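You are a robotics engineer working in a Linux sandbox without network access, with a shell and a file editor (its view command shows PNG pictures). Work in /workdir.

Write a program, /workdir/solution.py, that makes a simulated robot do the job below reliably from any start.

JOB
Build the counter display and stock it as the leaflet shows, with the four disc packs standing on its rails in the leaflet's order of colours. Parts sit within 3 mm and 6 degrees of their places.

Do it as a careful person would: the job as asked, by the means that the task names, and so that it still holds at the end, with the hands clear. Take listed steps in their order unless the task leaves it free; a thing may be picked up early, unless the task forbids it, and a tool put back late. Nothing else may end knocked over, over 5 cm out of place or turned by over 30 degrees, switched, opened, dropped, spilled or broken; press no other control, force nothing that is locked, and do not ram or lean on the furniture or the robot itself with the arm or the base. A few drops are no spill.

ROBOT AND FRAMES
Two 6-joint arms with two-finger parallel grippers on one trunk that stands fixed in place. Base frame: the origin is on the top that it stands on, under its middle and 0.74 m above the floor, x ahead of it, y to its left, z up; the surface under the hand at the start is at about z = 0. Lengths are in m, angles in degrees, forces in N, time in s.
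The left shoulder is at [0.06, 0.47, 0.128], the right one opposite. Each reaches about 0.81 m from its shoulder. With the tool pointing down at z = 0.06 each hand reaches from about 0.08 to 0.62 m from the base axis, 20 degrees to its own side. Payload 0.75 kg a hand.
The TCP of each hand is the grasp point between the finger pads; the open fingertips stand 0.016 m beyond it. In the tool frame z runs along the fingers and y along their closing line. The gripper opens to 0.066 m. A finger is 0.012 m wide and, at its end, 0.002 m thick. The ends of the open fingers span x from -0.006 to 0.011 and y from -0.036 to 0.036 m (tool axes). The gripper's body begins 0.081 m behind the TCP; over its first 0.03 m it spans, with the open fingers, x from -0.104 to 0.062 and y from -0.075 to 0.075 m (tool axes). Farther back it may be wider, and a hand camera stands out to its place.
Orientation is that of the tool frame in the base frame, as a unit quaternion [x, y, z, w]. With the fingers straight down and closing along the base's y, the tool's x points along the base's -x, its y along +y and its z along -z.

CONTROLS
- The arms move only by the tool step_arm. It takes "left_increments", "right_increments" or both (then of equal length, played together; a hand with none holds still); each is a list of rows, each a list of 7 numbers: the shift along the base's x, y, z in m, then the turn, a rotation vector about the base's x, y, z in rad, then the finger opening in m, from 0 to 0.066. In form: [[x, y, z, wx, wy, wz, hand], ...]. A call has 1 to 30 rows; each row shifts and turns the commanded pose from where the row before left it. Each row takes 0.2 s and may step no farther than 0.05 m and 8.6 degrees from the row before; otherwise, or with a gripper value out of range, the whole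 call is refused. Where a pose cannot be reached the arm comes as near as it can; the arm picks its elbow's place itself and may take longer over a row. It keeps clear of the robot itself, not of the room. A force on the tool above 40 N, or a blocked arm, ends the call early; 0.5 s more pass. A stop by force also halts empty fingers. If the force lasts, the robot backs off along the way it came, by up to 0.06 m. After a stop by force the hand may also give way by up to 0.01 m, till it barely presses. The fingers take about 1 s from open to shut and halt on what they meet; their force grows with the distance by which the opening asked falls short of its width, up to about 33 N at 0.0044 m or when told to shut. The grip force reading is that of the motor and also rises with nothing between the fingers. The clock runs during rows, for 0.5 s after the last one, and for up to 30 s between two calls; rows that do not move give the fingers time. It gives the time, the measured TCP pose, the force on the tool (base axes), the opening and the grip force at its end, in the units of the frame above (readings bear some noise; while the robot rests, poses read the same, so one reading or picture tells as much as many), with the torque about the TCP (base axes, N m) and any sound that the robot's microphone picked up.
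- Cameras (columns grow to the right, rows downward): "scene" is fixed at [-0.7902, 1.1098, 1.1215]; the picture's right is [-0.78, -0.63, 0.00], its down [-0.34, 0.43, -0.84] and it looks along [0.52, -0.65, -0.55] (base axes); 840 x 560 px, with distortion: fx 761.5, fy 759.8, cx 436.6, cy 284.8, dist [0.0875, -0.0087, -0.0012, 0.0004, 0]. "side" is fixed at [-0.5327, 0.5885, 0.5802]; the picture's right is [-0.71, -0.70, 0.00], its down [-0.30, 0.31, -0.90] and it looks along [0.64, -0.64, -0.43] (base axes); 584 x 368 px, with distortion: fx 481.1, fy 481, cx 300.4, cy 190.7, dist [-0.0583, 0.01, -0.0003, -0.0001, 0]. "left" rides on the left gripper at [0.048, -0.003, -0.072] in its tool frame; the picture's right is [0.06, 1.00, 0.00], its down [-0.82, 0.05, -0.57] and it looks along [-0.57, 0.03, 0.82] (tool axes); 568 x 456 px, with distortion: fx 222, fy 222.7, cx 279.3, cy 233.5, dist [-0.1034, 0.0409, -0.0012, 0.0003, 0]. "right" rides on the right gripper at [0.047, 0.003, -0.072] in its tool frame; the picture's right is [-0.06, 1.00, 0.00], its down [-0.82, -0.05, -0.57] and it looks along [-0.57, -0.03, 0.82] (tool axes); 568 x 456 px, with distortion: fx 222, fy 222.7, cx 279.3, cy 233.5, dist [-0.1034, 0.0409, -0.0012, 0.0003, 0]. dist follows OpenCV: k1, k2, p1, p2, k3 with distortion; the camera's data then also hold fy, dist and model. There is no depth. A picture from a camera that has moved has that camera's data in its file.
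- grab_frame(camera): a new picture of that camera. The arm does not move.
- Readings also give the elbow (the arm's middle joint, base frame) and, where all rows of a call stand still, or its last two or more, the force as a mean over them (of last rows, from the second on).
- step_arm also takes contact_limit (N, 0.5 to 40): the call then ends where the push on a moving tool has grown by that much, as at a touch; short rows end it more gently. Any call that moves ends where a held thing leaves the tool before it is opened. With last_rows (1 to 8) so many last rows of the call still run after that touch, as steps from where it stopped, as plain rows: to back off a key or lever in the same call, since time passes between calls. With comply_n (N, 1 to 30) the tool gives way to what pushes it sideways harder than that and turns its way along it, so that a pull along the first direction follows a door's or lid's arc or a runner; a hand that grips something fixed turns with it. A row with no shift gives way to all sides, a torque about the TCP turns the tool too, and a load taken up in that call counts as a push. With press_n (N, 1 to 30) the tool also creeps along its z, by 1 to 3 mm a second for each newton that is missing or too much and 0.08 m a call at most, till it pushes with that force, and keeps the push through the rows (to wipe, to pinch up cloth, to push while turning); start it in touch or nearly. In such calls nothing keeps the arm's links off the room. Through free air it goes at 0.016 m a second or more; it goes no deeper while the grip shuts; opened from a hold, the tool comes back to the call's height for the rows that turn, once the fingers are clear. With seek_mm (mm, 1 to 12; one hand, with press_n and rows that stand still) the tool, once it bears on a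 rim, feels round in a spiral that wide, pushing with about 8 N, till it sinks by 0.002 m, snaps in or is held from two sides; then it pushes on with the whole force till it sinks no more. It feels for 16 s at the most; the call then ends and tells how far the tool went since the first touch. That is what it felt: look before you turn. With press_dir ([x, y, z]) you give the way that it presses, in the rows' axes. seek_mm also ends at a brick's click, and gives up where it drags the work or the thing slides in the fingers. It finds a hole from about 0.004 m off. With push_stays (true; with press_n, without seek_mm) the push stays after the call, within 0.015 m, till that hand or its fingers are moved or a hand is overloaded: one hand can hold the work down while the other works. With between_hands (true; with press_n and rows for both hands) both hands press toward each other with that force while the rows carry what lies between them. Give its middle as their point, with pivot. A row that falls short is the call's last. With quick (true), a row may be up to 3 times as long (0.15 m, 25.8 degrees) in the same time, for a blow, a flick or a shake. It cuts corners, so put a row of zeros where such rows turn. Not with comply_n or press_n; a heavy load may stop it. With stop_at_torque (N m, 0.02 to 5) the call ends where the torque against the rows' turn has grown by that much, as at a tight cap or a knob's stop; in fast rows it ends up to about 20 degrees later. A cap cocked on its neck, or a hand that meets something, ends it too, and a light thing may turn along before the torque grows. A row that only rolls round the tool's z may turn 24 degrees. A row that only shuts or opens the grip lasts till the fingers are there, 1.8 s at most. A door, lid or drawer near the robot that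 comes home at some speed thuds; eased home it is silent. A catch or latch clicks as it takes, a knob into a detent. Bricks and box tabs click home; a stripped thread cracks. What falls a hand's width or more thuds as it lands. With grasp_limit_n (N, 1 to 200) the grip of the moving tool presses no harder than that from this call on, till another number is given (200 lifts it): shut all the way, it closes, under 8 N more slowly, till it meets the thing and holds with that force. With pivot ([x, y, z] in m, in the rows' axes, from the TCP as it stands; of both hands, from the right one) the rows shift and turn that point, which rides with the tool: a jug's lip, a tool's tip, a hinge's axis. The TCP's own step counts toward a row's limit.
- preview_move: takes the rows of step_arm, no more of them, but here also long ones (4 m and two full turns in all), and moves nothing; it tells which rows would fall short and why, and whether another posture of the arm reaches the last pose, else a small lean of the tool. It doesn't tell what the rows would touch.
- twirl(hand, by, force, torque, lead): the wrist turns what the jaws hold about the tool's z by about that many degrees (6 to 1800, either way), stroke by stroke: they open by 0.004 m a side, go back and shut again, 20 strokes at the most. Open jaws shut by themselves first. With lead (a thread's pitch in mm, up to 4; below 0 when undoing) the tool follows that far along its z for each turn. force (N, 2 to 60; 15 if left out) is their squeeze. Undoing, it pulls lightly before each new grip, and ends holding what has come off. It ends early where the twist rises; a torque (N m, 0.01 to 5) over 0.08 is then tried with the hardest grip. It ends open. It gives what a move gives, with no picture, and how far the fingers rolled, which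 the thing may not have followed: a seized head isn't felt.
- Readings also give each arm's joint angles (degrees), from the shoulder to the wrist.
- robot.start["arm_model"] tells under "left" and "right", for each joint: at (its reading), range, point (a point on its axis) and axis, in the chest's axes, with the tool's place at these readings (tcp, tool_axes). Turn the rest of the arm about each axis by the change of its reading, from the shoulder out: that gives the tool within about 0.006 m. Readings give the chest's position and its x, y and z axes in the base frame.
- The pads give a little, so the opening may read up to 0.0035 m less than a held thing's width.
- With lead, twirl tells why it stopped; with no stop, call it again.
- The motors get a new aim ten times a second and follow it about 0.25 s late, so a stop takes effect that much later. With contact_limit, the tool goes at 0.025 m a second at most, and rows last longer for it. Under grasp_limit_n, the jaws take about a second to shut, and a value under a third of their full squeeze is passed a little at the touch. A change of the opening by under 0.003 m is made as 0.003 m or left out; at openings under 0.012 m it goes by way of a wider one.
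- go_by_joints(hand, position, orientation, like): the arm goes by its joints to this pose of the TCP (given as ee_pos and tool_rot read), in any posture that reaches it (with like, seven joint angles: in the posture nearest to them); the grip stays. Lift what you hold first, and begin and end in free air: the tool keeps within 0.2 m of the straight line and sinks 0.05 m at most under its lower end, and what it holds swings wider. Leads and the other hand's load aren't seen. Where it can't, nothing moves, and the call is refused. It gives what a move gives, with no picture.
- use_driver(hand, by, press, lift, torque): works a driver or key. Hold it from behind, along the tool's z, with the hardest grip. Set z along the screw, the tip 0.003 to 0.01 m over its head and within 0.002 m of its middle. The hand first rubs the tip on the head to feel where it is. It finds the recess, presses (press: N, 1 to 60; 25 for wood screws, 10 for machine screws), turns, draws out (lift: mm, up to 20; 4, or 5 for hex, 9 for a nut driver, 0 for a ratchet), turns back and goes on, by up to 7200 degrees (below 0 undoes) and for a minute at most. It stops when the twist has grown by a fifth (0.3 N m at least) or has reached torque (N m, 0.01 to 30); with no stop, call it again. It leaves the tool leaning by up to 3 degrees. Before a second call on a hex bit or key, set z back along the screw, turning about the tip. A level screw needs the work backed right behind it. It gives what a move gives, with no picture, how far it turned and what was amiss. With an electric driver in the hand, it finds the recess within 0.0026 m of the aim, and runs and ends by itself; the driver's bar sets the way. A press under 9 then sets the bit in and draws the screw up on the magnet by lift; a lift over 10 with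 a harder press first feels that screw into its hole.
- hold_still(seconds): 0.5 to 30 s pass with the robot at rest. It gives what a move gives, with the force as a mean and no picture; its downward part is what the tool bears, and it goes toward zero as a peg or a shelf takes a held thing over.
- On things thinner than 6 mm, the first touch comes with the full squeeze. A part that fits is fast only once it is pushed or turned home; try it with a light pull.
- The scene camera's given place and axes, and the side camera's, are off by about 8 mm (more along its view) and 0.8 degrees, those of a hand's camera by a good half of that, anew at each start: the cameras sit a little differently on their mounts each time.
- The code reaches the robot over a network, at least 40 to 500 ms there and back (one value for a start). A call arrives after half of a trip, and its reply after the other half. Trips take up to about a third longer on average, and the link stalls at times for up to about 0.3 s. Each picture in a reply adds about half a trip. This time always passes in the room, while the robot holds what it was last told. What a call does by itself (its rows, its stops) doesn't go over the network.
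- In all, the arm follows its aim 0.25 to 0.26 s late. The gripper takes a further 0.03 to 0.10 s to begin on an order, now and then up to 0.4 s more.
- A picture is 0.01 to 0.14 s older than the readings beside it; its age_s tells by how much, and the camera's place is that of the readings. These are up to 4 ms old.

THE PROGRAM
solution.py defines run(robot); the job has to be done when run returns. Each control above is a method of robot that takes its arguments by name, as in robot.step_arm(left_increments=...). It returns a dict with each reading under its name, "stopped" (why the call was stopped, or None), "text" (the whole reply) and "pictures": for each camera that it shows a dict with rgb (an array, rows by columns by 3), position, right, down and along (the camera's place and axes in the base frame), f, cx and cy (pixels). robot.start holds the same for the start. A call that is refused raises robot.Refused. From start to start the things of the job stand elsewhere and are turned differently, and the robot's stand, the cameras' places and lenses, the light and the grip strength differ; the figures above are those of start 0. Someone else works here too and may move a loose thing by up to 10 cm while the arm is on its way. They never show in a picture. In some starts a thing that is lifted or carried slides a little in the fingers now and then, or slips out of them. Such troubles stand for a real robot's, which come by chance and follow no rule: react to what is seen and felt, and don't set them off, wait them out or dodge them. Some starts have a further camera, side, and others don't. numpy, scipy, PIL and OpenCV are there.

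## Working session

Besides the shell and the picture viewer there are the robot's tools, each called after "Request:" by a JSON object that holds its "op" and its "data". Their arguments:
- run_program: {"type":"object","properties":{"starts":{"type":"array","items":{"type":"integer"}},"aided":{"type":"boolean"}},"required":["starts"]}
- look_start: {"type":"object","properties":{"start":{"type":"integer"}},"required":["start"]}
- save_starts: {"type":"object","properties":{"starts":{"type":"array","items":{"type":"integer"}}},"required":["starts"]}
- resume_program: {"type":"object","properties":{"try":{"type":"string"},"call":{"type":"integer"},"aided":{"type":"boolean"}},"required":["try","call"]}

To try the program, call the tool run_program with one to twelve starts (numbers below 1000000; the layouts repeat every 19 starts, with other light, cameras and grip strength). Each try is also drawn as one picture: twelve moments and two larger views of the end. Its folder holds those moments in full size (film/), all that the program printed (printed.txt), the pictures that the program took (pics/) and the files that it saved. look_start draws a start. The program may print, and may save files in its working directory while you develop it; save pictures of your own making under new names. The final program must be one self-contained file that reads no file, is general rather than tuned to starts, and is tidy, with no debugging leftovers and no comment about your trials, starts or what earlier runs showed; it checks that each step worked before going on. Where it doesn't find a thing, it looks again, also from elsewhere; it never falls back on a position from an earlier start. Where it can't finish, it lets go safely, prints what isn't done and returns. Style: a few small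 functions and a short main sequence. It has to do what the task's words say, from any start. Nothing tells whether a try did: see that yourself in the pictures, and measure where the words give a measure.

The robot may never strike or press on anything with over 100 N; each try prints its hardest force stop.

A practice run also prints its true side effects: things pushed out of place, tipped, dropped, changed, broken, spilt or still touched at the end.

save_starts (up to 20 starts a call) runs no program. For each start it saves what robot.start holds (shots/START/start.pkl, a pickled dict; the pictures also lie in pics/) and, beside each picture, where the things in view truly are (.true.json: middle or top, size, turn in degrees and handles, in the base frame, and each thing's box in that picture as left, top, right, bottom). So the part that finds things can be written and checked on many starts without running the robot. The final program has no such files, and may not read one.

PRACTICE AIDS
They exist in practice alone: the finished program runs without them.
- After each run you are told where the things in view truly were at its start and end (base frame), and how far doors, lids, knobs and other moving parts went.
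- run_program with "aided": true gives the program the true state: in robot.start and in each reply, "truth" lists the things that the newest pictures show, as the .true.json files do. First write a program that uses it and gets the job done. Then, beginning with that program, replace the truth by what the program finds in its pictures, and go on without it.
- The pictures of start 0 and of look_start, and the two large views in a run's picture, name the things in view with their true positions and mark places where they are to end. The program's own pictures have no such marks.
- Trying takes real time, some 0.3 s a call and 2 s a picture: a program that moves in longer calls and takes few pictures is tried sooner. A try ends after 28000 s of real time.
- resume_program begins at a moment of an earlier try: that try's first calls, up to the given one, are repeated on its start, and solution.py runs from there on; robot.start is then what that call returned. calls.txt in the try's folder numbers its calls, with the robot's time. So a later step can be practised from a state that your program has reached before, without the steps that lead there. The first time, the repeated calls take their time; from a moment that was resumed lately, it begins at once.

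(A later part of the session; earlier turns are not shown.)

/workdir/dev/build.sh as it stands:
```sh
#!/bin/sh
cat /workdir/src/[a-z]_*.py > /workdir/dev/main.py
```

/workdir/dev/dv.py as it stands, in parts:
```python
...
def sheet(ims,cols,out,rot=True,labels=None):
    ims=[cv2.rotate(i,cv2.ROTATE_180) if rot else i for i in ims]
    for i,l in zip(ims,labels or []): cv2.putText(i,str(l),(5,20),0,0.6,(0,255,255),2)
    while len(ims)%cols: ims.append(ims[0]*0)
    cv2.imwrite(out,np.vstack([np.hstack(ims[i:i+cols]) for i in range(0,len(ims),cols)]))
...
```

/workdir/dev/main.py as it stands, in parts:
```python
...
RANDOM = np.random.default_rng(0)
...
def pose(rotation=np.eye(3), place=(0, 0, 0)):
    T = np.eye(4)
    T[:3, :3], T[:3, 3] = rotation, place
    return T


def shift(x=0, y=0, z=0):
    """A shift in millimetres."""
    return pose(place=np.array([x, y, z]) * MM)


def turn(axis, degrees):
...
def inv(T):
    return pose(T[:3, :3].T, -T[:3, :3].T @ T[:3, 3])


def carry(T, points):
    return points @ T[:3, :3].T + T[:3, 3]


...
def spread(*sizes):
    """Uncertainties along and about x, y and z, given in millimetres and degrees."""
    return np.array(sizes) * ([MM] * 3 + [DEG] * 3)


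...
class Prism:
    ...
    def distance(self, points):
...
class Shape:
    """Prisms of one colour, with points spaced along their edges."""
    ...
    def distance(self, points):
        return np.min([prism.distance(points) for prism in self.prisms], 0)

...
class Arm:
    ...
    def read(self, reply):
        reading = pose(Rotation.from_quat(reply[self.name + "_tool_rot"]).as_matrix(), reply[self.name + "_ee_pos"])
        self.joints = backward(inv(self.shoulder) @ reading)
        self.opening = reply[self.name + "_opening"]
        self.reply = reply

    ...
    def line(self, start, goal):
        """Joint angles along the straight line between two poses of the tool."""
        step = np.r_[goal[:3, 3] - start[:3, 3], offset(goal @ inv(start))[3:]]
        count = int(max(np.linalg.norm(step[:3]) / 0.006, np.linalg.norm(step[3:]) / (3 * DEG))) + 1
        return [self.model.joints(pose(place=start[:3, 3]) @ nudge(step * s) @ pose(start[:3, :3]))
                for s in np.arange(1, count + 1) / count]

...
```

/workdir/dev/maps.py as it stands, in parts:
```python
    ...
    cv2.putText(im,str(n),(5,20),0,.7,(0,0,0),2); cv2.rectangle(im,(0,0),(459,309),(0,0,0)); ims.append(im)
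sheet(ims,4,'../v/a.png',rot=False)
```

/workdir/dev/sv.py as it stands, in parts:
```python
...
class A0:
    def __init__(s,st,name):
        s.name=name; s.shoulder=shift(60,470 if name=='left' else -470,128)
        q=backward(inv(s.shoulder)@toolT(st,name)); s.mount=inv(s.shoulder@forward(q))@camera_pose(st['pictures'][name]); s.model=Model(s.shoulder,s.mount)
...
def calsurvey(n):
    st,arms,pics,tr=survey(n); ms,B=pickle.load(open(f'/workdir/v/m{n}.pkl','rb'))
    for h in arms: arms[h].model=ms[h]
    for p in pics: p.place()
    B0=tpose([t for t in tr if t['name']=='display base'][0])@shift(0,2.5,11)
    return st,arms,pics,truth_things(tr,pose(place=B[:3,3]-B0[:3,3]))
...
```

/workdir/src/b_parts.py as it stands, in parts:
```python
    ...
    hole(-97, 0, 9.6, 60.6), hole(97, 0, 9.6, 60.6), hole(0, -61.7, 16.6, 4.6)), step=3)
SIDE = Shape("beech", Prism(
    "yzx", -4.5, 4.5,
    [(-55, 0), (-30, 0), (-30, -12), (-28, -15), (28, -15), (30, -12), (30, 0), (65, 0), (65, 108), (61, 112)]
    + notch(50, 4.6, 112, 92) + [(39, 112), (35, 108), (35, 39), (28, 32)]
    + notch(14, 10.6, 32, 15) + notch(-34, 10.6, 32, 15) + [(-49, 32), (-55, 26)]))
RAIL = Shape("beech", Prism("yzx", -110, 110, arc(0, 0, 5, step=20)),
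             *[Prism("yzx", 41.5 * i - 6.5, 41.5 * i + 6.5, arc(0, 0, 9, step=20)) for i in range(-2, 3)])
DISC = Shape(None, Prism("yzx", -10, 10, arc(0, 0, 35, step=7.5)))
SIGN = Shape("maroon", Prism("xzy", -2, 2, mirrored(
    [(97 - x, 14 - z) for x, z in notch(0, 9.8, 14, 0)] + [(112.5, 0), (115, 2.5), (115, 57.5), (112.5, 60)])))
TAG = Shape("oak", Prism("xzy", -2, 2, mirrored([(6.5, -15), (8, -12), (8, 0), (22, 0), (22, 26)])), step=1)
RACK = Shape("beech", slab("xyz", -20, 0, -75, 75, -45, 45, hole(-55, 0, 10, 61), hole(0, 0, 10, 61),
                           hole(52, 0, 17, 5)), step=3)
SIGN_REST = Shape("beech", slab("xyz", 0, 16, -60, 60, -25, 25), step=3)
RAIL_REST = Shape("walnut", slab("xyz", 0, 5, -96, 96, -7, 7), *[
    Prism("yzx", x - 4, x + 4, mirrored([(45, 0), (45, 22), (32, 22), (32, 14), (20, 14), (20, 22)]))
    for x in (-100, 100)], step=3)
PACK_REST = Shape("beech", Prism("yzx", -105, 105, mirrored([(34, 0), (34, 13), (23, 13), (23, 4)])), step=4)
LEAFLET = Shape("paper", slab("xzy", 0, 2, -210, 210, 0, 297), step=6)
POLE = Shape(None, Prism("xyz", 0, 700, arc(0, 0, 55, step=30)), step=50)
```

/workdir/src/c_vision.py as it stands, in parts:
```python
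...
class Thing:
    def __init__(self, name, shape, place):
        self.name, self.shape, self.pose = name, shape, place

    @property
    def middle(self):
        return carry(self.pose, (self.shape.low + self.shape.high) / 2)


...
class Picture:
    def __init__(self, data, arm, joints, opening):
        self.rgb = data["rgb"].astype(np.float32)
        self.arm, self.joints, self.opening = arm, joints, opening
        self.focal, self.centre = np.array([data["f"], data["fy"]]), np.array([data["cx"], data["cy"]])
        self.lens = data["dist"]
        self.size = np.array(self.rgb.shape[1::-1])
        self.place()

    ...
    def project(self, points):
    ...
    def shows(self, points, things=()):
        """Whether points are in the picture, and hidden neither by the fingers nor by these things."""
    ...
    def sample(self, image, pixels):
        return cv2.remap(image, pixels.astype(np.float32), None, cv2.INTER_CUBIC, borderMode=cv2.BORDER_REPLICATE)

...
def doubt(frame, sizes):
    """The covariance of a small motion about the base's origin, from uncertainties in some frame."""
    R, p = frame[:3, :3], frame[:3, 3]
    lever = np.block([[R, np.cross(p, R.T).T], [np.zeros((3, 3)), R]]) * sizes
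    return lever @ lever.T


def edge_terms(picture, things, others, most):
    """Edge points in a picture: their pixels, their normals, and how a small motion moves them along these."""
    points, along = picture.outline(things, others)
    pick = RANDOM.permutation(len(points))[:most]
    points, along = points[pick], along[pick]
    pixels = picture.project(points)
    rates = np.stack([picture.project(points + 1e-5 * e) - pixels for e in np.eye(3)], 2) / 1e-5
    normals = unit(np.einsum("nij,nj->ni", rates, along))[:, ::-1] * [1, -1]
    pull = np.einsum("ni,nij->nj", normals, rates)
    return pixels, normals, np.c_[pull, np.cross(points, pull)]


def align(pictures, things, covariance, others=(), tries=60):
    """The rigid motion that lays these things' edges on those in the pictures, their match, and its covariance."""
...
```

View /workdir/v/a.png

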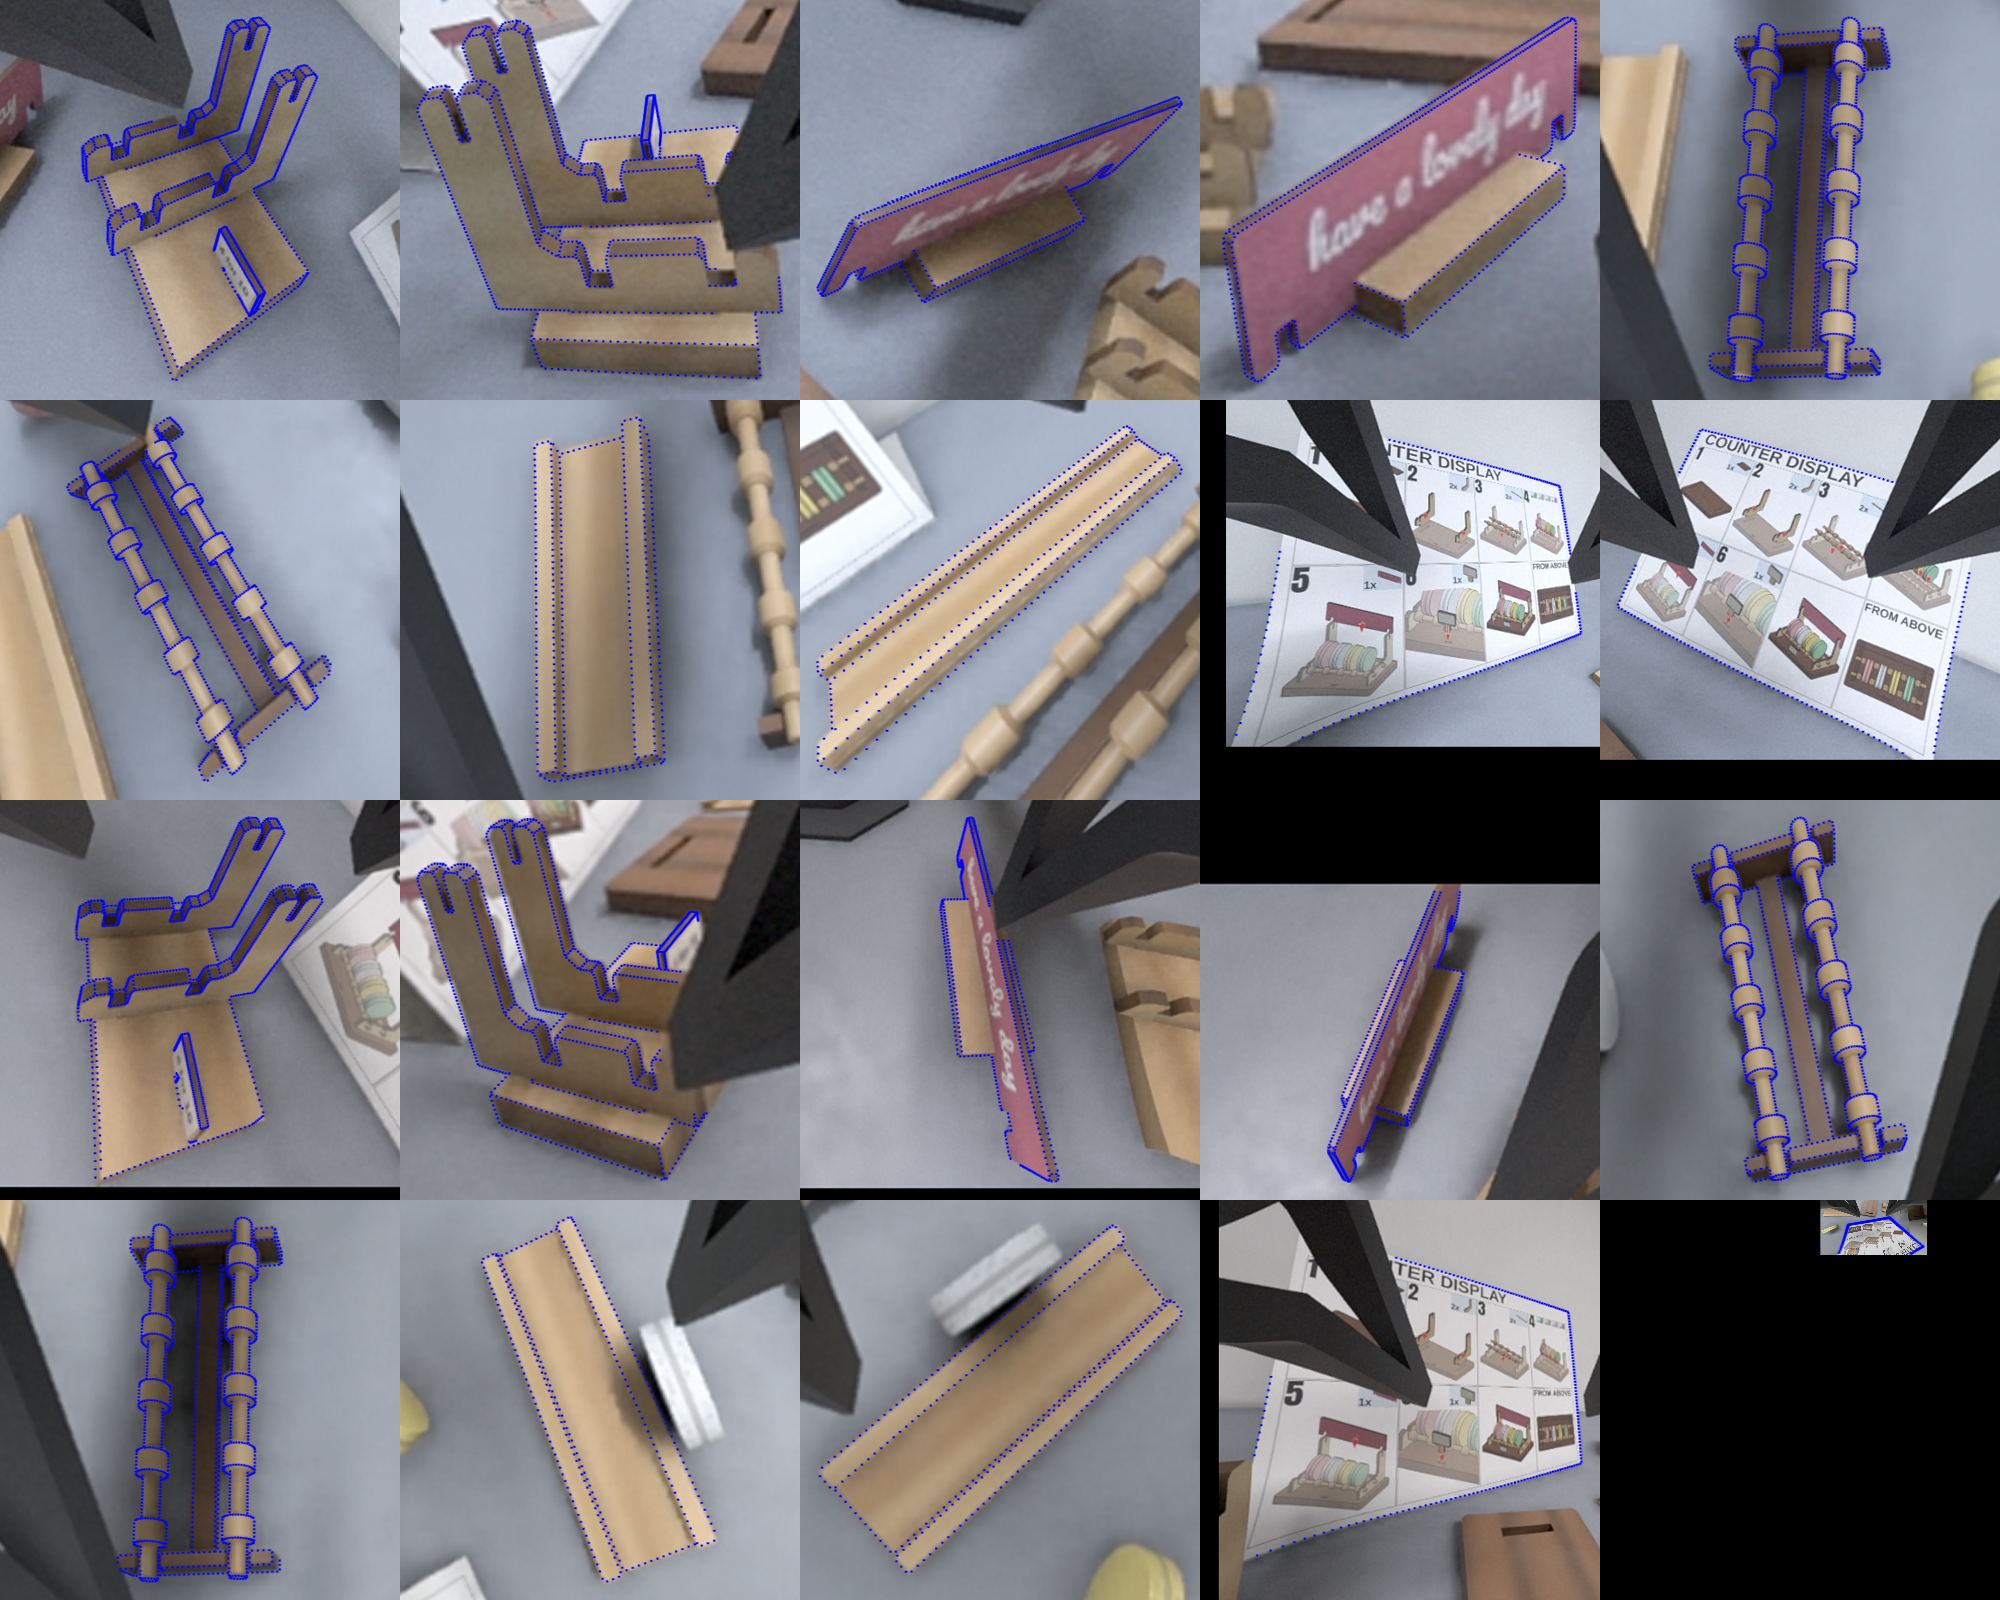

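```bash
cd /workdir/dev && sed -i 's/shift(0,-96.5,-132.5)@turn(.x.,-27)/shift(0,-97.5,-127.5)@turn("x",-29.5)/' sv.py && cat > t7.py <<'EOF'
from sv import *
def inside(sh,n):
    p=RANDOM.uniform(sh.low,sh.high,(n*8,3)); return p[sh.distance(p)<-0.001][:n]
D={}
for n in N:
  st,arms,pics,T=calsurvey(n)
  tab=RANDOM.uniform((.1,-.45,0),(.5,.45,0),(600,3))+[0,0,.0005]
  for h in arms:
    P=[p for p in pics if p.arm.name==h]; ts=[]
    for p in P:
        q=tab[p.shows(tab,T)]; p.t=np.log(p.sample(p.rgb,p.project(q)[None])[0].clip(0)+5) if len(q) else np.zeros((0,3)); ts.append(p.t)
    a=np.vstack(ts); g=np.median(a-a[:,1:2],0); print(n,h,g.round(2),np.round([np.median(t[:,1]) for t in ts if len(t)],1))
    for p in P:
        lum=np.median(p.t[:,1]) if len(p.t)>10 else np.median(a[:,1])
        D.setdefault('table',[]).append(p.t-g-lum)
        for t in T:
            q=carry(t.pose,inside(t.shape,80)) if t.name!='leaflet' else carry(t.pose,RANDOM.uniform(t.shape.low,t.shape.high,(80,3)))
            if np.linalg.norm(t.middle-p.camera[:3,3])>.5: continue
            q=q[p.shows(q,[u for u in T if u is not t])]
            if len(q): D.setdefault(t.name,[]).append(np.log(p.sample(p.rgb,p.project(q)[None])[0].clip(0)+5)-g-lum)
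pickle.dump(D,open('../v/col.pkl','wb'))
ims=[]
for k,v in D.items():
    v=np.vstack(v); im=np.zeros((600,330,3),np.uint8)+40
    for x in np.arange(-.4,1.3,.2): cv2.line(im,(int((x+.45)*200),0),(int((x+.45)*200),600),(80,80,80)); cv2.putText(im,f'{x:.1f}',(int((x+.45)*200)-10,345),0,.35,(255,255,255))
    for y in np.arange(-1.2,.3,.2): cv2.line(im,(0,int((.35-y)*200)),(330,int((.35-y)*200)),(80,80,80)); cv2.putText(im,f'{y:.1f}',(0,int((.35-y)*200)),0,.35,(255,255,255))
    for y in np.arange(-1.5,1.6,.5): cv2.line(im,(0,int(480-y*80)),(330,int(480-y*80)),(80,80,80)); cv2.putText(im,f'{y:.1f}',(0,int(480-y*80)),0,.35,(255,255,255))
    for c in v[RANDOM.permutation(len(v))[:6000]]:
        col=(np.exp(c[::-1]-c.max())*255).tolist()
        cv2.circle(im,(int((c[0]-c[1]+.45)*200),int((.35-c[2]+c[1])*200)),0,col)
        cv2.circle(im,(int((c[0]-c[2]+.45)*150),int(480-c[1]*80)),0,col)
    cv2.putText(im,k,(200,20),0,.6,(0,255,255)); ims.append(im)
sheet(ims,6,'../v/a.png',rot=False)
EOF
python t7.py
```

```text
19 left [-0.08  0.    0.14] [5.  4.9 5.  5.1 5.  4.9 4.9 4.8 5.  4.6 4.9 5.  5.  4.8 5.  4.9 5. ]
19 right [-0.08  0.    0.13] [4.8 4.9 4.9 4.9 4.9 4.9 4.8 5.  4.9 4.9 5.  5.  5.  5.  4.9 4.9 4.9]
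20 left [-0.03  0.    0.09] [4.8 4.7 4.7 4.9 4.9 4.8 4.7 4.6 4.8 4.6 4.6 4.8 4.6 4.6 4.8 4.7 4.9]
20 right [-0.    0.    0.09] [4.6 4.7 4.5 4.6 4.6 4.6 4.6 4.7 4.6 4.8 4.8 4.7 4.7 4.7 4.6 4.7 4.7]
22 left [0.03 0.   0.04] [4.8 4.8 4.8 4.9 4.9 4.8 4.7 4.6 4.9 4.7 4.8 4.9 4.7 4.7 4.8 4.8 4.8]
22 right [-0.02  0.    0.09] [4.8 4.8 4.8 4.8 4.8 4.8 4.7 4.9 4.7 4.9 4.9 4.9 4.9 5.  4.8 4.9 4.9]
23 left [0.06 0.   0.05] [5.  4.7 4.9 4.9 4.9 5.  4.8 4.6 4.8 4.6 4.8 4.9 4.9 4.7 4.9 4.9 4.9]
23 right [-0.    0.    0.09] [4.9 5.  4.9 4.9 4.8 5.  5.  5.  5.  5.  5.  5.  5.  5.  5.  5.1 5. ]
24 left [-0.02  0.    0.07] [5.  4.9 4.9 4.9 4.9 4.9 4.9 4.8 5.  4.8 4.9 4.9 4.8 4.8 4.9 4.9 4.9]
24 right [-0.02  0.    0.05] [5.  5.  4.9 4.9 5.  4.9 4.9 5.  4.9 4.9 5.1 5.  4.9 5.  4.9 5.  4.9]
25 left [0.04 0.   0.02] [5.  4.8 5.  5.  5.  4.8 4.8 4.7 4.9 4.7 4.8 4.9 4.9 4.7 4.9 4.8 5. ]
25 right [0.01 0.   0.01] [5.  4.9 4.9 5.  4.9 4.9 4.9 5.  4.9 5.  5.  5.1 4.8 5.  4.9 5.  5. ]
28 left [-0.07  0.    0.14] [4.9 4.8 4.9 4.8 4.9 4.8 4.8 4.6 4.9 4.7 4.8 4.9 4.7 4.7 4.8 4.8 4.9]
28 right [-0.07  0.    0.13] [4.7 4.7 4.8 4.6 4.8 4.7 4.8 4.9 4.7 4.8 4.8 4.8 4.8 4.7 4.9 4.9 4.8]
30 left [-0.02  0.    0.04] [4.8 4.7 4.6 4.8 4.8 4.8 4.7 4.6 4.7 4.6 4.7 4.9 4.8 4.7 4.8 4.7 4.9]
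30 right [-0.03  0.    0.06] [4.8 4.7 4.8 4.7 4.7 4.8 4.8 4.8 4.8 4.8 4.9 4.8 4.7 4.8 4.9 4.8 4.8]
31 left [-0.01  0.    0.07] [4.9 4.9 4.8 4.9 4.9 4.9 4.8 4.8 4.9 4.6 4.8 4.8 4.8 4.7 4.8 4.7 4.9]
31 right [0.02 0.   0.1 ] [4.6 4.6 4.6 4.6 4.6 4.6 4.5 4.8 4.6 4.7 4.7 4.8 4.7 4.7 4.7 4.7 4.7]
33 left [-0.02  0.    0.08] [5.  4.8 4.9 4.9 4.9 5.  4.8 4.7 4.8 4.7 4.8 4.9 4.8 4.7 4.8 4.8 5. ]
33 right [-0.05  0.    0.07] [4.8 4.8 4.7 4.7 4.8 4.7 4.8 4.8 4.8 4.8 5.  4.9 4.8 4.8 4.8 4.9 4.8]
37 left [-0.12  0.    0.14] [4.7 4.6 4.7 4.8 4.7 4.6 4.6 4.5 4.7 4.4 4.6 4.7 4.6 4.5 4.7 4.6 4.8]
37 right [-0.07  0.    0.13] [4.6 4.6 4.6 4.5 4.6 4.6 4.7 4.7 4.7 4.6 4.8 4.8 4.8 4.7 4.7 4.6 4.8]
```

View /workdir/v/a.png

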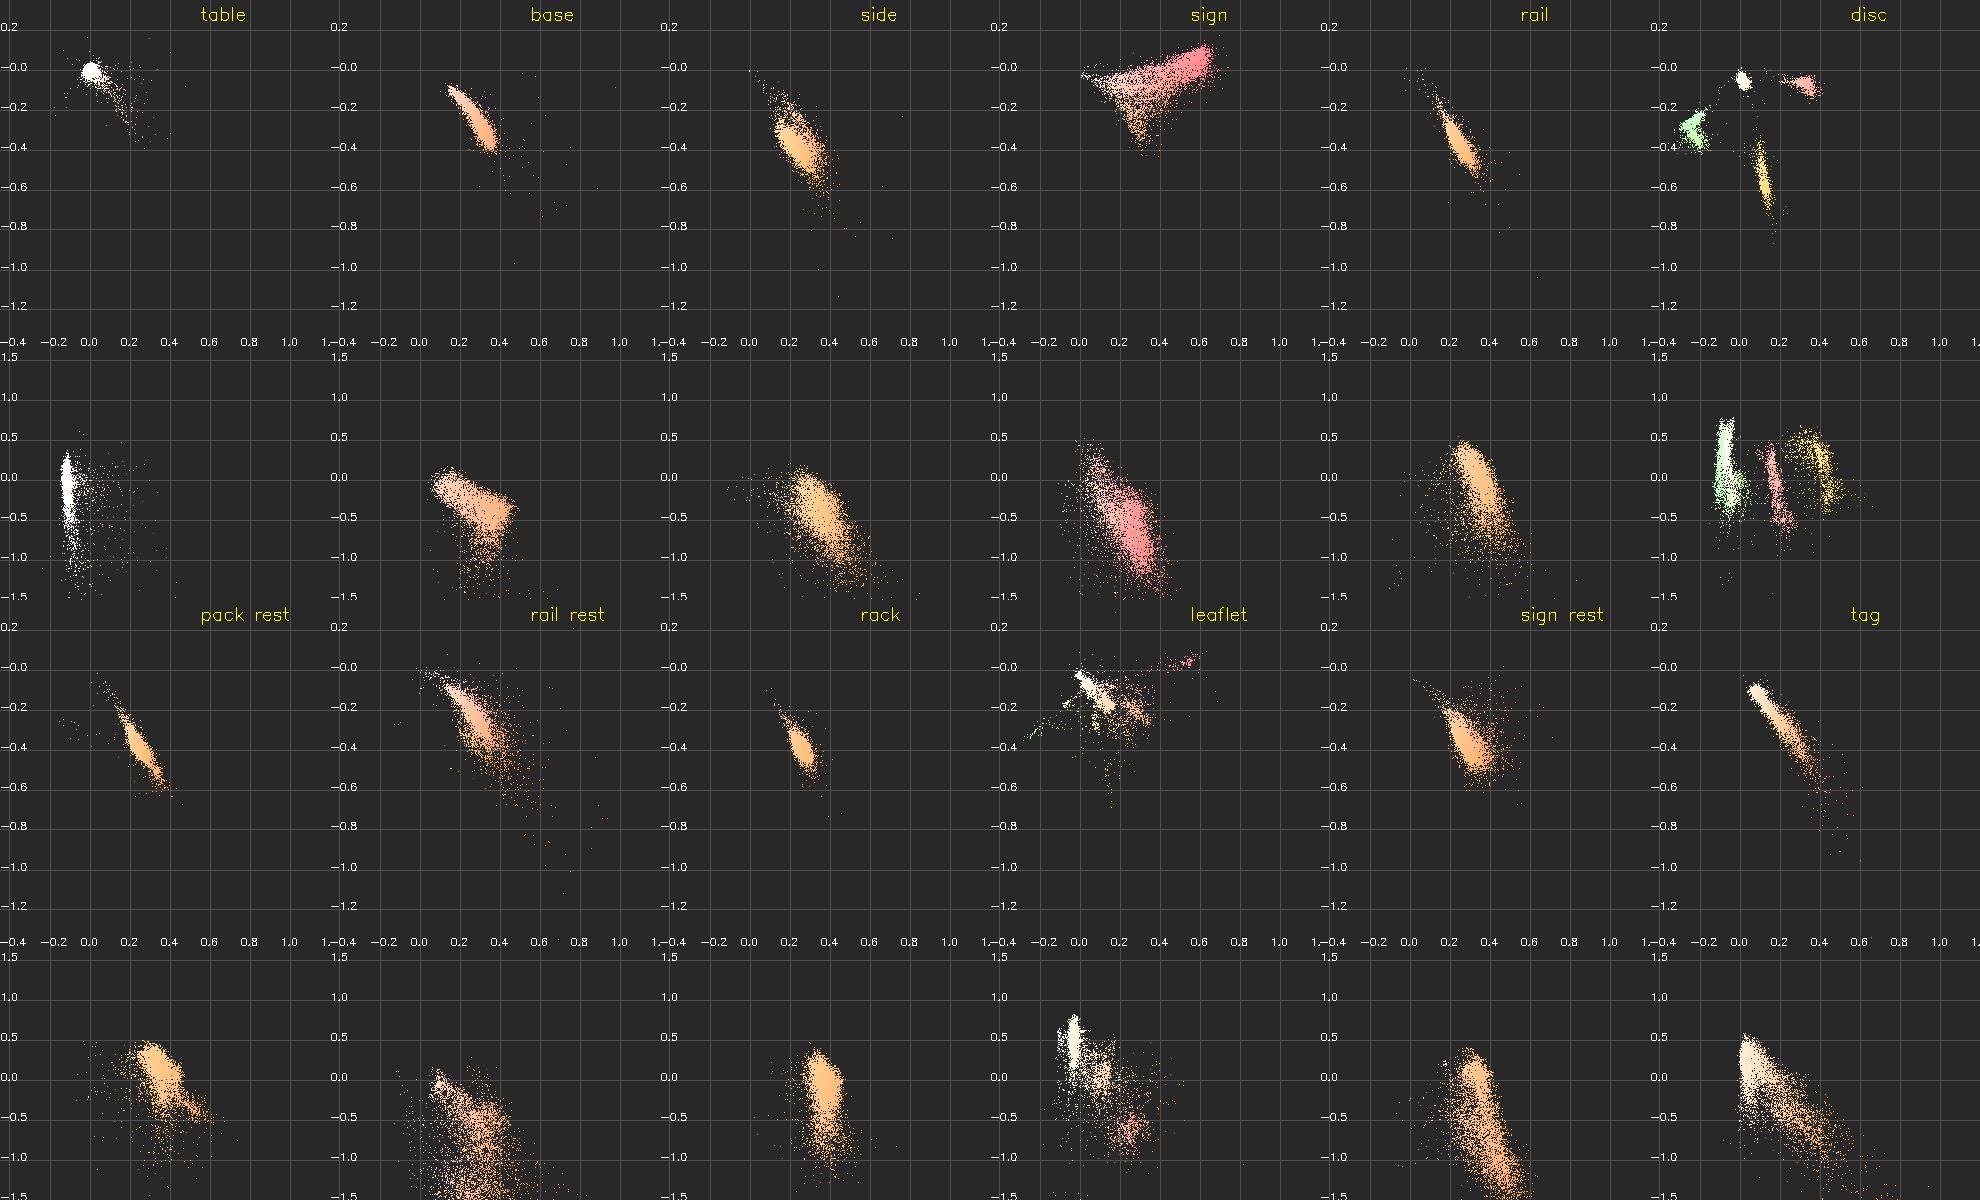

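```bash
cd /workdir && cat > src/g_find.py <<'EOF'


# ---------------------------------------------------------------- finding things

VOXEL = 0.006
CORNER, CELLS = np.array([-0.02, -0.64, 0.003]), np.array([124, 194, 22])
CENTRES = CORNER + VOXEL * np.indices(CELLS).reshape(3, -1).T
HUES = {"walnut": (-52, -28, 0.14, 0.8), "beech": (-67, -46, 0.2, 0.8), "maroon": (-25, 20, 0.25, 0.9),
        "pink": (-26, 3, 0.2, 0.46), "yellow": (-92, -69, 0.25, 0.9), "green": (-150, -105, 0.18, 0.6)}
COLOURS = [*HUES, "white"]
PACK_COLOURS = ("pink", "yellow", "green", "white")


def table_tone(pictures):
    """The logarithm of the bare table's colour in one camera."""
    spots = RANDOM.uniform((0.08, -0.4, 0), (0.45, 0.4, 0), (800, 3))
    tones = np.log(np.vstack([p.sample(p.rgb, p.project(spots)[None])[0][p.shows(spots)] for p in pictures]).clip(0) + 5)
    tones = tones[tones[:, 0] - tones[:, 2] < 0.12]
    return np.median(tones - tones[:, 1:2], 0) + np.median(tones[:, 1])


def colour_masks(rgb, tone):
    """For each pixel: whether it has each of the colours, and last whether it is light enough to tell."""
    red, light, blue = np.moveaxis(np.log(rgb.clip(0) + 5) - tone, -1, 0)
    hue, strength = np.degrees(np.arctan2(blue - light, red - light)), np.hypot(blue - light, red - light)
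    masks = [(hue > a) & (hue < b) & (strength > c) & (strength < d) for a, b, c, d in HUES.values()]
    masks.append((strength < 0.13) & (light > -0.55) & (light + 10 * (light - blue) > 0.42))
    return np.stack([*masks, (light > -0.55) | (strength > 0.2)], -1)


def vote(pictures):
    """For each voxel above the table, the share of the pictures that show each colour there."""
    total = np.zeros((len(CENTRES), len(COLOURS) + 1), np.float32)
    for picture in pictures:
        local = carry(inv(picture.camera), CENTRES)
        ahead = np.flatnonzero((local[:, 2] > 0.04) & (np.linalg.norm(local, axis=1) < 0.6))
        pixels = picture.project(CENTRES[ahead]).round().astype(int)
        within = ((pixels >= 0) & (pixels < picture.size)).all(1)
        masks = colour_masks(cv2.GaussianBlur(picture.rgb, (0, 0), 1.0), picture.arm.tone)
        total[ahead[within]] += masks[pixels[within, 1], pixels[within, 0]]
    return total[:, :-1] / (total[:, -1:] + 1)


def probes(things):
    """Points in and around a group in its first member's frame, with the colour and the weight of each."""
    rows = []
    for thing in things:
        shape, place = thing.shape, inv(things[0].pose) @ thing.pose
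        inner = RANDOM.uniform(shape.low, shape.high, (2000, 3))
        outer = RANDOM.uniform(shape.low - 0.02, shape.high + 0.02, (2000, 3))
        gaps = np.min([t.shape.distance(carry(inv(t.pose) @ thing.pose, outer)) for t in things], 0)
        for points, weight in ((inner[shape.distance(inner) < 0], 1.0), (outer[(gaps > 0.01) & (gaps < 0.02)], -0.7)):
            points = carry(place, points[:200 // len(things)])
            rows += [[*p, COLOURS.index(thing.colour), weight / len(points) / len(things)] for p in points]
    rows = np.array(rows)
    return rows[:, :3], rows[:, 3].astype(int), rows[:, 4]


def propose(votes, things, rests, slack, count=4):
    """The few poses of a group's first member at which the votes fit the group best."""
    points, colours, weights = probes(things)

    def score(poses):
        cells = ((points @ poses[:, :3, :3].transpose(0, 2, 1) + poses[:, None, :3, 3] - CORNER) / VOXEL).round()
        above = (cells[..., 2] >= 0) | (weights < 0)
        return (votes[np.ravel_multi_index(np.moveaxis(cells.astype(int), -1, 0), CELLS, mode="clip"), colours] * above) @ weights

    def jostle(poses, sizes):
        steps, poses = RANDOM.normal(size=(len(poses), 6)) * sizes, poses.copy()
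        poses[:, :3, :3] = Rotation.from_rotvec(steps[:, 3:]).as_matrix() @ poses[:, :3, :3]
        poses[:, :3, 3] += steps[:, :3]
        return poses

    chance = votes[:, colours[0]].astype(float) ** 4 + 1e-12
    spots = CENTRES[RANDOM.choice(len(chance), 12000, p=chance / chance.sum())]
    poses = jostle(np.array(rests)[RANDOM.integers(len(rests), size=len(spots))], spread(0, 0, 0, 0, 0, 360))
    inner = points[RANDOM.choice(np.flatnonzero((colours == colours[0]) & (weights > 0)), len(spots))]
    poses[:, :2, 3] = (spots - np.einsum("nij,nj->ni", poses[:, :3, :3], inner))[:, :2]
    poses = poses[np.argsort(-score(poses))[:120]]
    for scale in np.geomspace(3, 0.5, 10):
        tried = np.stack([poses] + [jostle(poses, scale * slack) for _ in range(9)], 1)
        scores = score(tried.reshape(-1, 4, 4)).reshape(len(poses), -1)
        poses = tried[np.arange(len(poses)), scores.argmax(1)]
    chosen = []
    for place, merit in sorted(zip(poses, scores.max(1)), key=lambda pair: -pair[1]):
        gaps = [things[0].shape.distance(carry(inv(other) @ place, things[0].shape.points[::5])).max() for other, _ in chosen]
        if len(chosen) < count and min(gaps, default=1) > 0.012:
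            chosen.append((place, merit))
    return chosen


def best_pictures(pictures, things, others, count):
    """The pictures that show most of these things from nearest."""
    points = np.vstack([carry(t.pose, t.shape.points[::len(t.shape.points) // 40]) for t in things])
    return sorted(pictures, key=lambda p: -p.shows(points + [0, 0, 0.001], others).mean()
                  / np.linalg.norm(p.camera[:3, 3] - things[0].middle))[:count]


def move(things, motion):
    for thing in things:
        thing.pose = motion @ thing.pose


def find(pictures, votes, things, rests, slack, others):
    """Moves a group to where the pictures show it, and returns how well its edges match there."""
    results = []
    for place, merit in propose(votes, things, rests, slack):
        move(things, place @ inv(things[0].pose))
        covariance = doubt(pose(place=things[0].middle), slack + spread(1, 1, 1, 0.3, 0.3, 0.3))
        motion, match, _ = align(best_pictures(pictures, things, others, 5), things, covariance, others)
        results.append((match + merit, match, motion @ place))
    print("   ", things[0].name, [(round(r[0] - r[1], 2), round(r[1], 2)) for r in results])
    _, match, place = max(results, key=lambda result: result[0])
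    move(things, place @ inv(things[0].pose))
    return match


def erase(votes, things):
    """Takes away the votes that these things account for."""
    for thing in things:
        local = carry(inv(thing.pose), CENTRES)
        near = np.flatnonzero(np.maximum(thing.shape.low - local, local - thing.shape.high).max(1) < 0.008)
        votes[near[thing.shape.distance(local[near]) < 0.008]] = 0
EOF
python - <<'EOF'
s=open('/workdir/src/c_vision.py').read()
s=s.replace('''    def __init__(self, name, shape, place):
        self.name, self.shape, self.pose = name, shape, place
''','''    def __init__(self, name, shape, place, colour=None):
        self.name, self.shape, self.pose, self.colour = name, shape, place, colour or shape.colour
''')
open('/workdir/src/c_vision.py','w').write(s)
s=open('/workdir/src/b_parts.py').read()
s=s.replace('Shape("oak"','Shape("beech"').replace('Shape("paper"','Shape("white"')
open('/workdir/src/b_parts.py','w').write(s)
EOF
dev/build.sh; cd dev; cat > t8.py <<'EOF'
from sv import *
FLAT=spread(3,3,0,0,0,2); LOOSE=spread(3,3,2,4,4,4)
def groups():
    yield [Thing('leaflet',LEAFLET,shift(z=5)@turn('x',-29.5))],None,FLAT
    yield [Thing('rack',RACK,shift(z=20)),Thing('side',SIDE,shift(-55,0,20)),Thing('side',SIDE,shift(0,0,20)),Thing('tag',TAG,shift(52,0,20))],None,FLAT
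    yield [Thing('sign',SIGN,shift(z=5)),Thing('sign rest',SIGN_REST,np.eye(4))],None,FLAT
    yield [Thing('rail',RAIL,shift(0,-26,19)),Thing('rail',RAIL,shift(0,26,19)),Thing('rail rest',RAIL_REST,np.eye(4))],None,FLAT
    yield [Thing('pack rest',PACK_REST,np.eye(4))],None,FLAT
    for c in PACK_COLOURS: yield [Thing('disc',DISC,np.eye(4),c)],[shift(z=35),shift(z=10)@turn('y',90),shift(z=30)@turn('y',45)],LOOSE
for n in map(int,sys.argv[1:]):
    st,arms,pics,T=calsurvey(n); t0=time.time(); print(n)
    for a in arms.values(): a.tone=table_tone([p for p in pics if p.arm is a][:7])
    V=vote(pics); t1=time.time()
    known=[t for t in T if t.name=='base']; erase(V,known)
    for g,rests,slack in groups():
        m=find(pics,V,g,rests or [g[0].pose],slack,known); known+=g; erase(V,g)
        t=min([t for t in T if t.name==g[0].name],key=lambda t:np.linalg.norm(t.middle-g[0].middle))
        e=np.linalg.norm(t.middle-g[0].middle)*1000; a=np.degrees(np.arccos(min(1,abs(t.pose[:3,0]@g[0].pose[:3,0]))))
        if e>3 or a>3: print('      !!!',g[0].name,g[0].colour,round(e,1),round(a,1),t.t['centre'],t.t['tilt'],g[0].middle.round(3))
    print('time',t1-t0,time.time()-t1)
EOF
export OMP_NUM_THREADS=1 OPENBLAS_NUM_THREADS=1; python t8.py 19 20 22 23 24 25 > /tmp/a & python t8.py 28 30 31 33 37 > /tmp/b; wait; cat /tmp/a /tmp/b | sed 's/np.float64//g; s/np.float32//g; s/[()]//g'
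```

```text
19
    leaflet [0.3, 0.38, 0.3, 0.29, 0.29, 0.32, 0.29, 0.26]
      !!! leaflet white 49.5 3.9 [0.569, -0.002, 0.133] 0 [0.541 0.05  0.136]
    rack [0.51, 0.76, 0.47, 0.24, 0.46, 0.23, 0.45, 0.23]
    sign [0.45, 0.79, 0.43, 0.73, 0.41, 0.61, 0.41, 0.52]
    rail [0.69, 0.68, 0.68, 0.68, 0.54, 0.35, 0.52, 0.36]
    pack rest [0.63, 0.83, 0.57, 0.63, 0.56, 0.83, 0.52, 0.61]
    disc [0.66, 0.85, 0.65, 0.52, 0.64, 0.85, 0.63, 0.85]
    disc [0.74, 0.88]
    disc [0.68, 0.51, 0.68, 0.83, 0.65, 0.83, 0.65, 0.83]
    disc [0.58, 0.39, 0.54, 0.79, 0.53, 0.38, 0.52, 0.8]
time 2.0941145420074463 13.808570623397827
20
    leaflet [0.3, 0.26, 0.3, 0.26, 0.3, 0.27, 0.3, 0.28]
      !!! leaflet white 29.1 4.1 [0.548, 0.022, 0.133] 0 [ 0.525 -0.007  0.135]
    rack [0.46, 0.75, 0.45, 0.76, 0.45, 0.28, 0.43, 0.24]
    sign [0.46, 0.81, 0.42, 0.81, 0.41, 0.61, 0.39, 0.58]
    rail [0.67, 0.52, 0.66, 0.58, 0.54, 0.37, 0.53, 0.35]
    pack rest [0.48, 0.58, 0.43, 0.57, 0.41, 0.58, 0.39, 0.48]
    disc [0.75, 0.62]
    disc [0.71, 0.61, 0.69, 0.61, 0.67, 0.37, 0.63, 0.32]
      !!! disc yellow 3.9 0.8 [0.455, -0.377, 0.035] 0 [ 0.457 -0.378  0.034]
    disc [0.77, 0.5, 0.72, 0.32, 0.71, 0.59, 0.7, 0.41]
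    disc [0.63, 0.43, 0.62, 0.45, 0.61, 0.33, 0.61, 0.41]
      !!! disc white 209.1 88.6 [0.374, -0.215, 0.04] 1 [ 0.449 -0.02   0.037]
time 2.1639533042907715 13.785894393920898
22
    leaflet [0.29, 0.27, 0.28, 0.29, 0.28, 0.24, 0.28, 0.3]
      !!! leaflet white 205.3 10.7 [0.566, 0.034, 0.133] 0 [ 0.566 -0.173  0.133]
    rack [0.47, 0.65, 0.46, 0.21, 0.45, 0.2, 0.45, 0.19]
    sign [0.4, 0.65, 0.39, 0.59, 0.36, 0.43, 0.34, 0.44]
    rail [0.71, 0.78, 0.69, 0.74, 0.53, 0.45, 0.5, 0.55]
    pack rest [0.64, 0.82, 0.59, 0.67, 0.59, 0.82, 0.53, 0.62]
    disc [0.69, 0.82, 0.67, 0.82]
    disc [0.71, 0.91, 0.69, 0.91, 0.68, 0.62, 0.67, 0.91]
    disc [0.75, 0.84, 0.72, 0.84]
    disc [0.64, 0.85, 0.61, 0.39, 0.61, 0.38, 0.61, 0.33]
time 2.206456422805786 13.831554412841797
23
    leaflet [0.3, 0.28, 0.3, 0.73, 0.29, 0.32, 0.29, 0.25]
    rack [0.49, 0.77, 0.49, 0.77, 0.49, 0.31, 0.47, 0.26]
    sign [0.46, 0.81, 0.42, 0.77, 0.41, 0.65, 0.4, 0.52]
    rail [0.69, 0.73, 0.69, 0.74, 0.51, 0.35, 0.49, 0.54]
    pack rest [0.63, 0.84, 0.59, 0.87, 0.58, 0.7, 0.54, 0.67]
    disc [0.73, 0.87, 0.69, 0.49, 0.66, 0.33]
    disc [0.7, 0.87]
    disc [0.78, 0.85]
    disc [0.68, 0.88, 0.62, 0.42, 0.6, 0.33, 0.56, 0.4]
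time 2.2454965114593506 12.645302295684814
24
    leaflet [0.3, 0.34, 0.29, 0.19, 0.28, 0.28, 0.28, 0.24]
      !!! leaflet white 27.1 2.4 [0.619, -0.03, 0.133] 0 [ 0.58  -0.009  0.132]
    rack [0.5, 0.56, 0.46, 0.75, 0.45, 0.26, 0.44, 0.25]
      !!! rack beech 4.2 0.2 [0.414, 0.231, 0.01] 0 [0.414 0.234 0.01 ]
    sign [0.47, 0.71, 0.44, 0.52, 0.42, 0.52, 0.42, 0.47]
      !!! sign maroon 3.7 0.7 [0.256, 0.268, 0.035] 0 [0.256 0.269 0.036]
    rail [0.67, 0.67, 0.65, 0.68, 0.53, 0.49, 0.5, 0.33]
      !!! rail beech 3.1 0.6 [0.243, -0.293, 0.019] 11 [ 0.25  -0.291  0.019]
    pack rest [0.63, 0.74, 0.57, 0.74, 0.56, 0.61, 0.54, 0.6]
      !!! pack rest beech 3.5 0.1 [0.394, -0.276, 0.007] 0 [ 0.4   -0.272  0.007]
    disc [0.72, 0.79, 0.66, 0.49, 0.65, 0.42, 0.64, 0.42]
      !!! disc pink 4.7 0.9 [0.485, -0.327, 0.035] 0 [ 0.492 -0.323  0.035]
    disc [0.72, 0.85, 0.71, 0.85, 0.7, 0.85, 0.69, 0.3]
    disc [0.77, 0.79, 0.75, 0.7, 0.74, 0.42]
    disc [0.68, 0.8, 0.67, 0.8, 0.67, 0.43, 0.66, 0.8]
      !!! disc white 4.8 1.0 [0.41, -0.405, 0.035] 0 [ 0.418 -0.401  0.035]
time 2.3009800910949707 13.794310808181763
25
    leaflet [0.33, 0.25, 0.33, 0.27, 0.33, 0.24, 0.32, 0.26]
      !!! leaflet white 206.6 9.3 [0.621, -0.005, 0.133] 0 [ 0.628 -0.211  0.133]
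    rack [0.48, 0.5, 0.47, 0.24, 0.43, 0.6, 0.42, 0.61]
    sign [0.48, 0.47, 0.47, 0.58, 0.46, 0.49, 0.44, 0.45]
      !!! sign maroon 3.3 0.7 [0.262, 0.244, 0.035] 0 [0.26  0.242 0.038]
    rail [0.66, 0.72, 0.66, 0.71, 0.54, 0.42, 0.53, 0.46]
      !!! rail beech 3.6 0.5 [0.33, -0.341, 0.019] 11 [ 0.323 -0.342  0.019]
    pack rest [0.63, 0.81, 0.59, 0.67, 0.57, 0.66, 0.54, 0.56]
    disc [0.64, 0.86, 0.63, 0.86, 0.6, 0.86, 0.58, 0.64]
      !!! disc pink 5.6 1.5 [0.412, -0.518, 0.035] 0 [ 0.403 -0.52   0.034]
    disc [0.63, 0.79, 0.63, 0.79, 0.63, 0.47, 0.63, 0.79]
      !!! disc yellow 4.6 0.2 [0.539, -0.376, 0.035] 0 [ 0.532 -0.379  0.034]
    disc [0.7, 0.84, 0.69, 0.84, 0.67, 0.44, 0.67, 0.84]
      !!! disc green 4.5 0.1 [0.117, -0.284, 0.035] 0 [ 0.11  -0.283  0.035]
    disc [0.71, 0.79, 0.69, 0.72, 0.66, 0.46, 0.63, 0.42]
time 2.1903979778289795 14.553797483444214
28
    leaflet [0.31, 0.29, 0.3, 0.54, 0.3, 0.31, 0.3, 0.33]
      !!! leaflet white 43.4 0.4 [0.617, 0.02, 0.133] 0 [0.588 0.062 0.135]
    rack [0.51, 0.77, 0.49, 0.25, 0.48, 0.8, 0.48, 0.2]
    sign [0.43, 0.78, 0.41, 0.77, 0.38, 0.54, 0.36, 0.56]
    rail [0.7, 0.69, 0.69, 0.66, 0.5, 0.26, 0.48, 0.46]
    pack rest [0.61, 0.82, 0.57, 0.82, 0.51, 0.65, 0.49, 0.62]
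    disc [0.7, 0.76, 0.69, 0.73, 0.65, 0.76]
    disc [0.69, 0.89, 0.68, 0.89, 0.67, 0.64, 0.66, 0.89]
    disc [0.72, 0.88, 0.7, 0.88, 0.69, 0.38, 0.69, 0.88]
    disc [0.69, 0.9, 0.65, 0.9, 0.64, 0.33, 0.64, 0.91]
time 2.074974298477173 14.287888050079346
30
    leaflet [0.32, 0.21, 0.31, 0.38, 0.31, 0.17, 0.31, 0.17]
      !!! leaflet white 33.8 0.7 [0.556, 0.002, 0.133] 0 [0.503 0.022 0.132]
    rack [0.48, 0.23, 0.47, 0.26, 0.47, 0.21, 0.45, 0.18]
      !!! rack beech 23.3 1.6 [0.364, 0.267, 0.01] 0 [0.344 0.26  0.01 ]
    sign [0.46, 0.72, 0.44, 0.72, 0.42, 0.54, 0.42, 0.52]
    rail [0.68, 0.58, 0.66, 0.57, 0.5, 0.28, 0.48, 0.29]
    pack rest [0.59, 0.6, 0.58, 0.61, 0.55, 0.62, 0.54, 0.44]
    disc [0.65, 0.76, 0.65, 0.45, 0.63, 0.39, 0.63, 0.75]
    disc [0.77, 0.7]
    disc [0.74, 0.66, 0.71, 0.66]
    disc [0.65, 0.68, 0.62, 0.68, 0.6, 0.39, 0.6, 0.36]
      !!! disc white 3.1 1.0 [0.487, -0.271, 0.035] 0 [ 0.49  -0.266  0.034]
time 2.139913558959961 12.708468198776245
31
    leaflet [0.31, 0.24, 0.31, 0.25, 0.31, 0.19, 0.31, 0.21]
      !!! leaflet white 184.7 84.3 [0.592, 0.02, 0.133] 0 [0.654 0.188 0.133]
    rack [0.52, 0.72, 0.48, 0.27, 0.46, 0.19, 0.42, 0.19]
    sign [0.49, 0.72, 0.47, 0.72, 0.44, 0.49, 0.43, 0.54]
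    rail [0.7, 0.75, 0.7, 0.76, 0.52, 0.38, 0.5, 0.5]
    pack rest [0.49, 0.68, 0.47, 0.68, 0.39, 0.49, 0.37, 0.68]
      !!! pack rest beech 3.1 0.5 [0.42, -0.197, 0.007] 0 [ 0.423 -0.193  0.005]
    disc [0.65, 0.86, 0.64, 0.86, 0.64, 0.46, 0.63, 0.86]
      !!! disc pink 4.4 0.4 [0.5, -0.412, 0.035] 0 [ 0.504 -0.407  0.035]
    disc [0.73, 0.92]
      !!! disc yellow 4.7 0.9 [0.383, -0.41, 0.035] 0 [ 0.388 -0.406  0.034]
    disc [0.78, 0.85, 0.75, 0.85, 0.74, 0.35, 0.73, 0.85]
    disc [0.65, 0.33, 0.63, 0.86, 0.63, 0.33, 0.62, 0.25]
      !!! disc white 3.5 0.5 [0.504, -0.262, 0.035] 0 [ 0.508 -0.257  0.035]
time 2.067708730697632 13.410254001617432
33
    leaflet [0.31, 0.2, 0.3, 0.21, 0.3, 0.22, 0.3, 0.22]
      !!! leaflet white 47.8 8.3 [0.605, 0.019, 0.133] 0 [0.579 0.065 0.136]
    rack [0.53, 0.66, 0.48, 0.75, 0.46, 0.27, 0.45, 0.19]
    sign [0.48, 0.68, 0.44, 0.68, 0.42, 0.57, 0.39, 0.48]
    rail [0.66, 0.71, 0.66, 0.68, 0.55, 0.72, 0.47, 0.36]
    pack rest [0.52, 0.71, 0.5, 0.71, 0.46, 0.71, 0.43, 0.55]
    disc [0.67, 0.74, 0.62, 0.74]
    disc [0.7, 0.81, 0.65, 0.81]
    disc [0.54, 0.81, 0.52, 0.81, 0.51, 0.64, 0.46, 0.82]
    disc [0.72, 0.76, 0.66, 0.44, 0.66, 0.76, 0.65, 0.49]
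time 2.313934326171875 13.33672046661377
37
    leaflet [0.31, 0.21, 0.31, 0.2, 0.3, 0.21, 0.3, 0.25]
      !!! leaflet white 49.9 0.7 [0.622, -0.037, 0.133] 0 [0.589 0.012 0.137]
    rack [0.51, 0.2, 0.47, 0.14, 0.46, 0.63, 0.45, 0.2]
    sign [0.38, 0.73, 0.37, 0.72, 0.36, 0.73, 0.34, 0.5]
    rail [0.67, 0.67, 0.65, 0.67, 0.52, 0.31, 0.52, 0.48]
    pack rest [0.61, 0.81, 0.56, 0.83, 0.54, 0.66, 0.51, 0.66]
    disc [0.76, 0.79, 0.74, 0.79]
    disc [0.64, 0.85, 0.63, 0.88, 0.62, 0.85, 0.61, 0.85]
    disc [0.5, 0.49, 0.49, 0.81, 0.49, 0.81, 0.49, 0.26]
    disc [0.72, 0.86, 0.66, 0.86, 0.66, 0.4, 0.64, 0.32]
time 2.146069288253784 13.667149066925049
```

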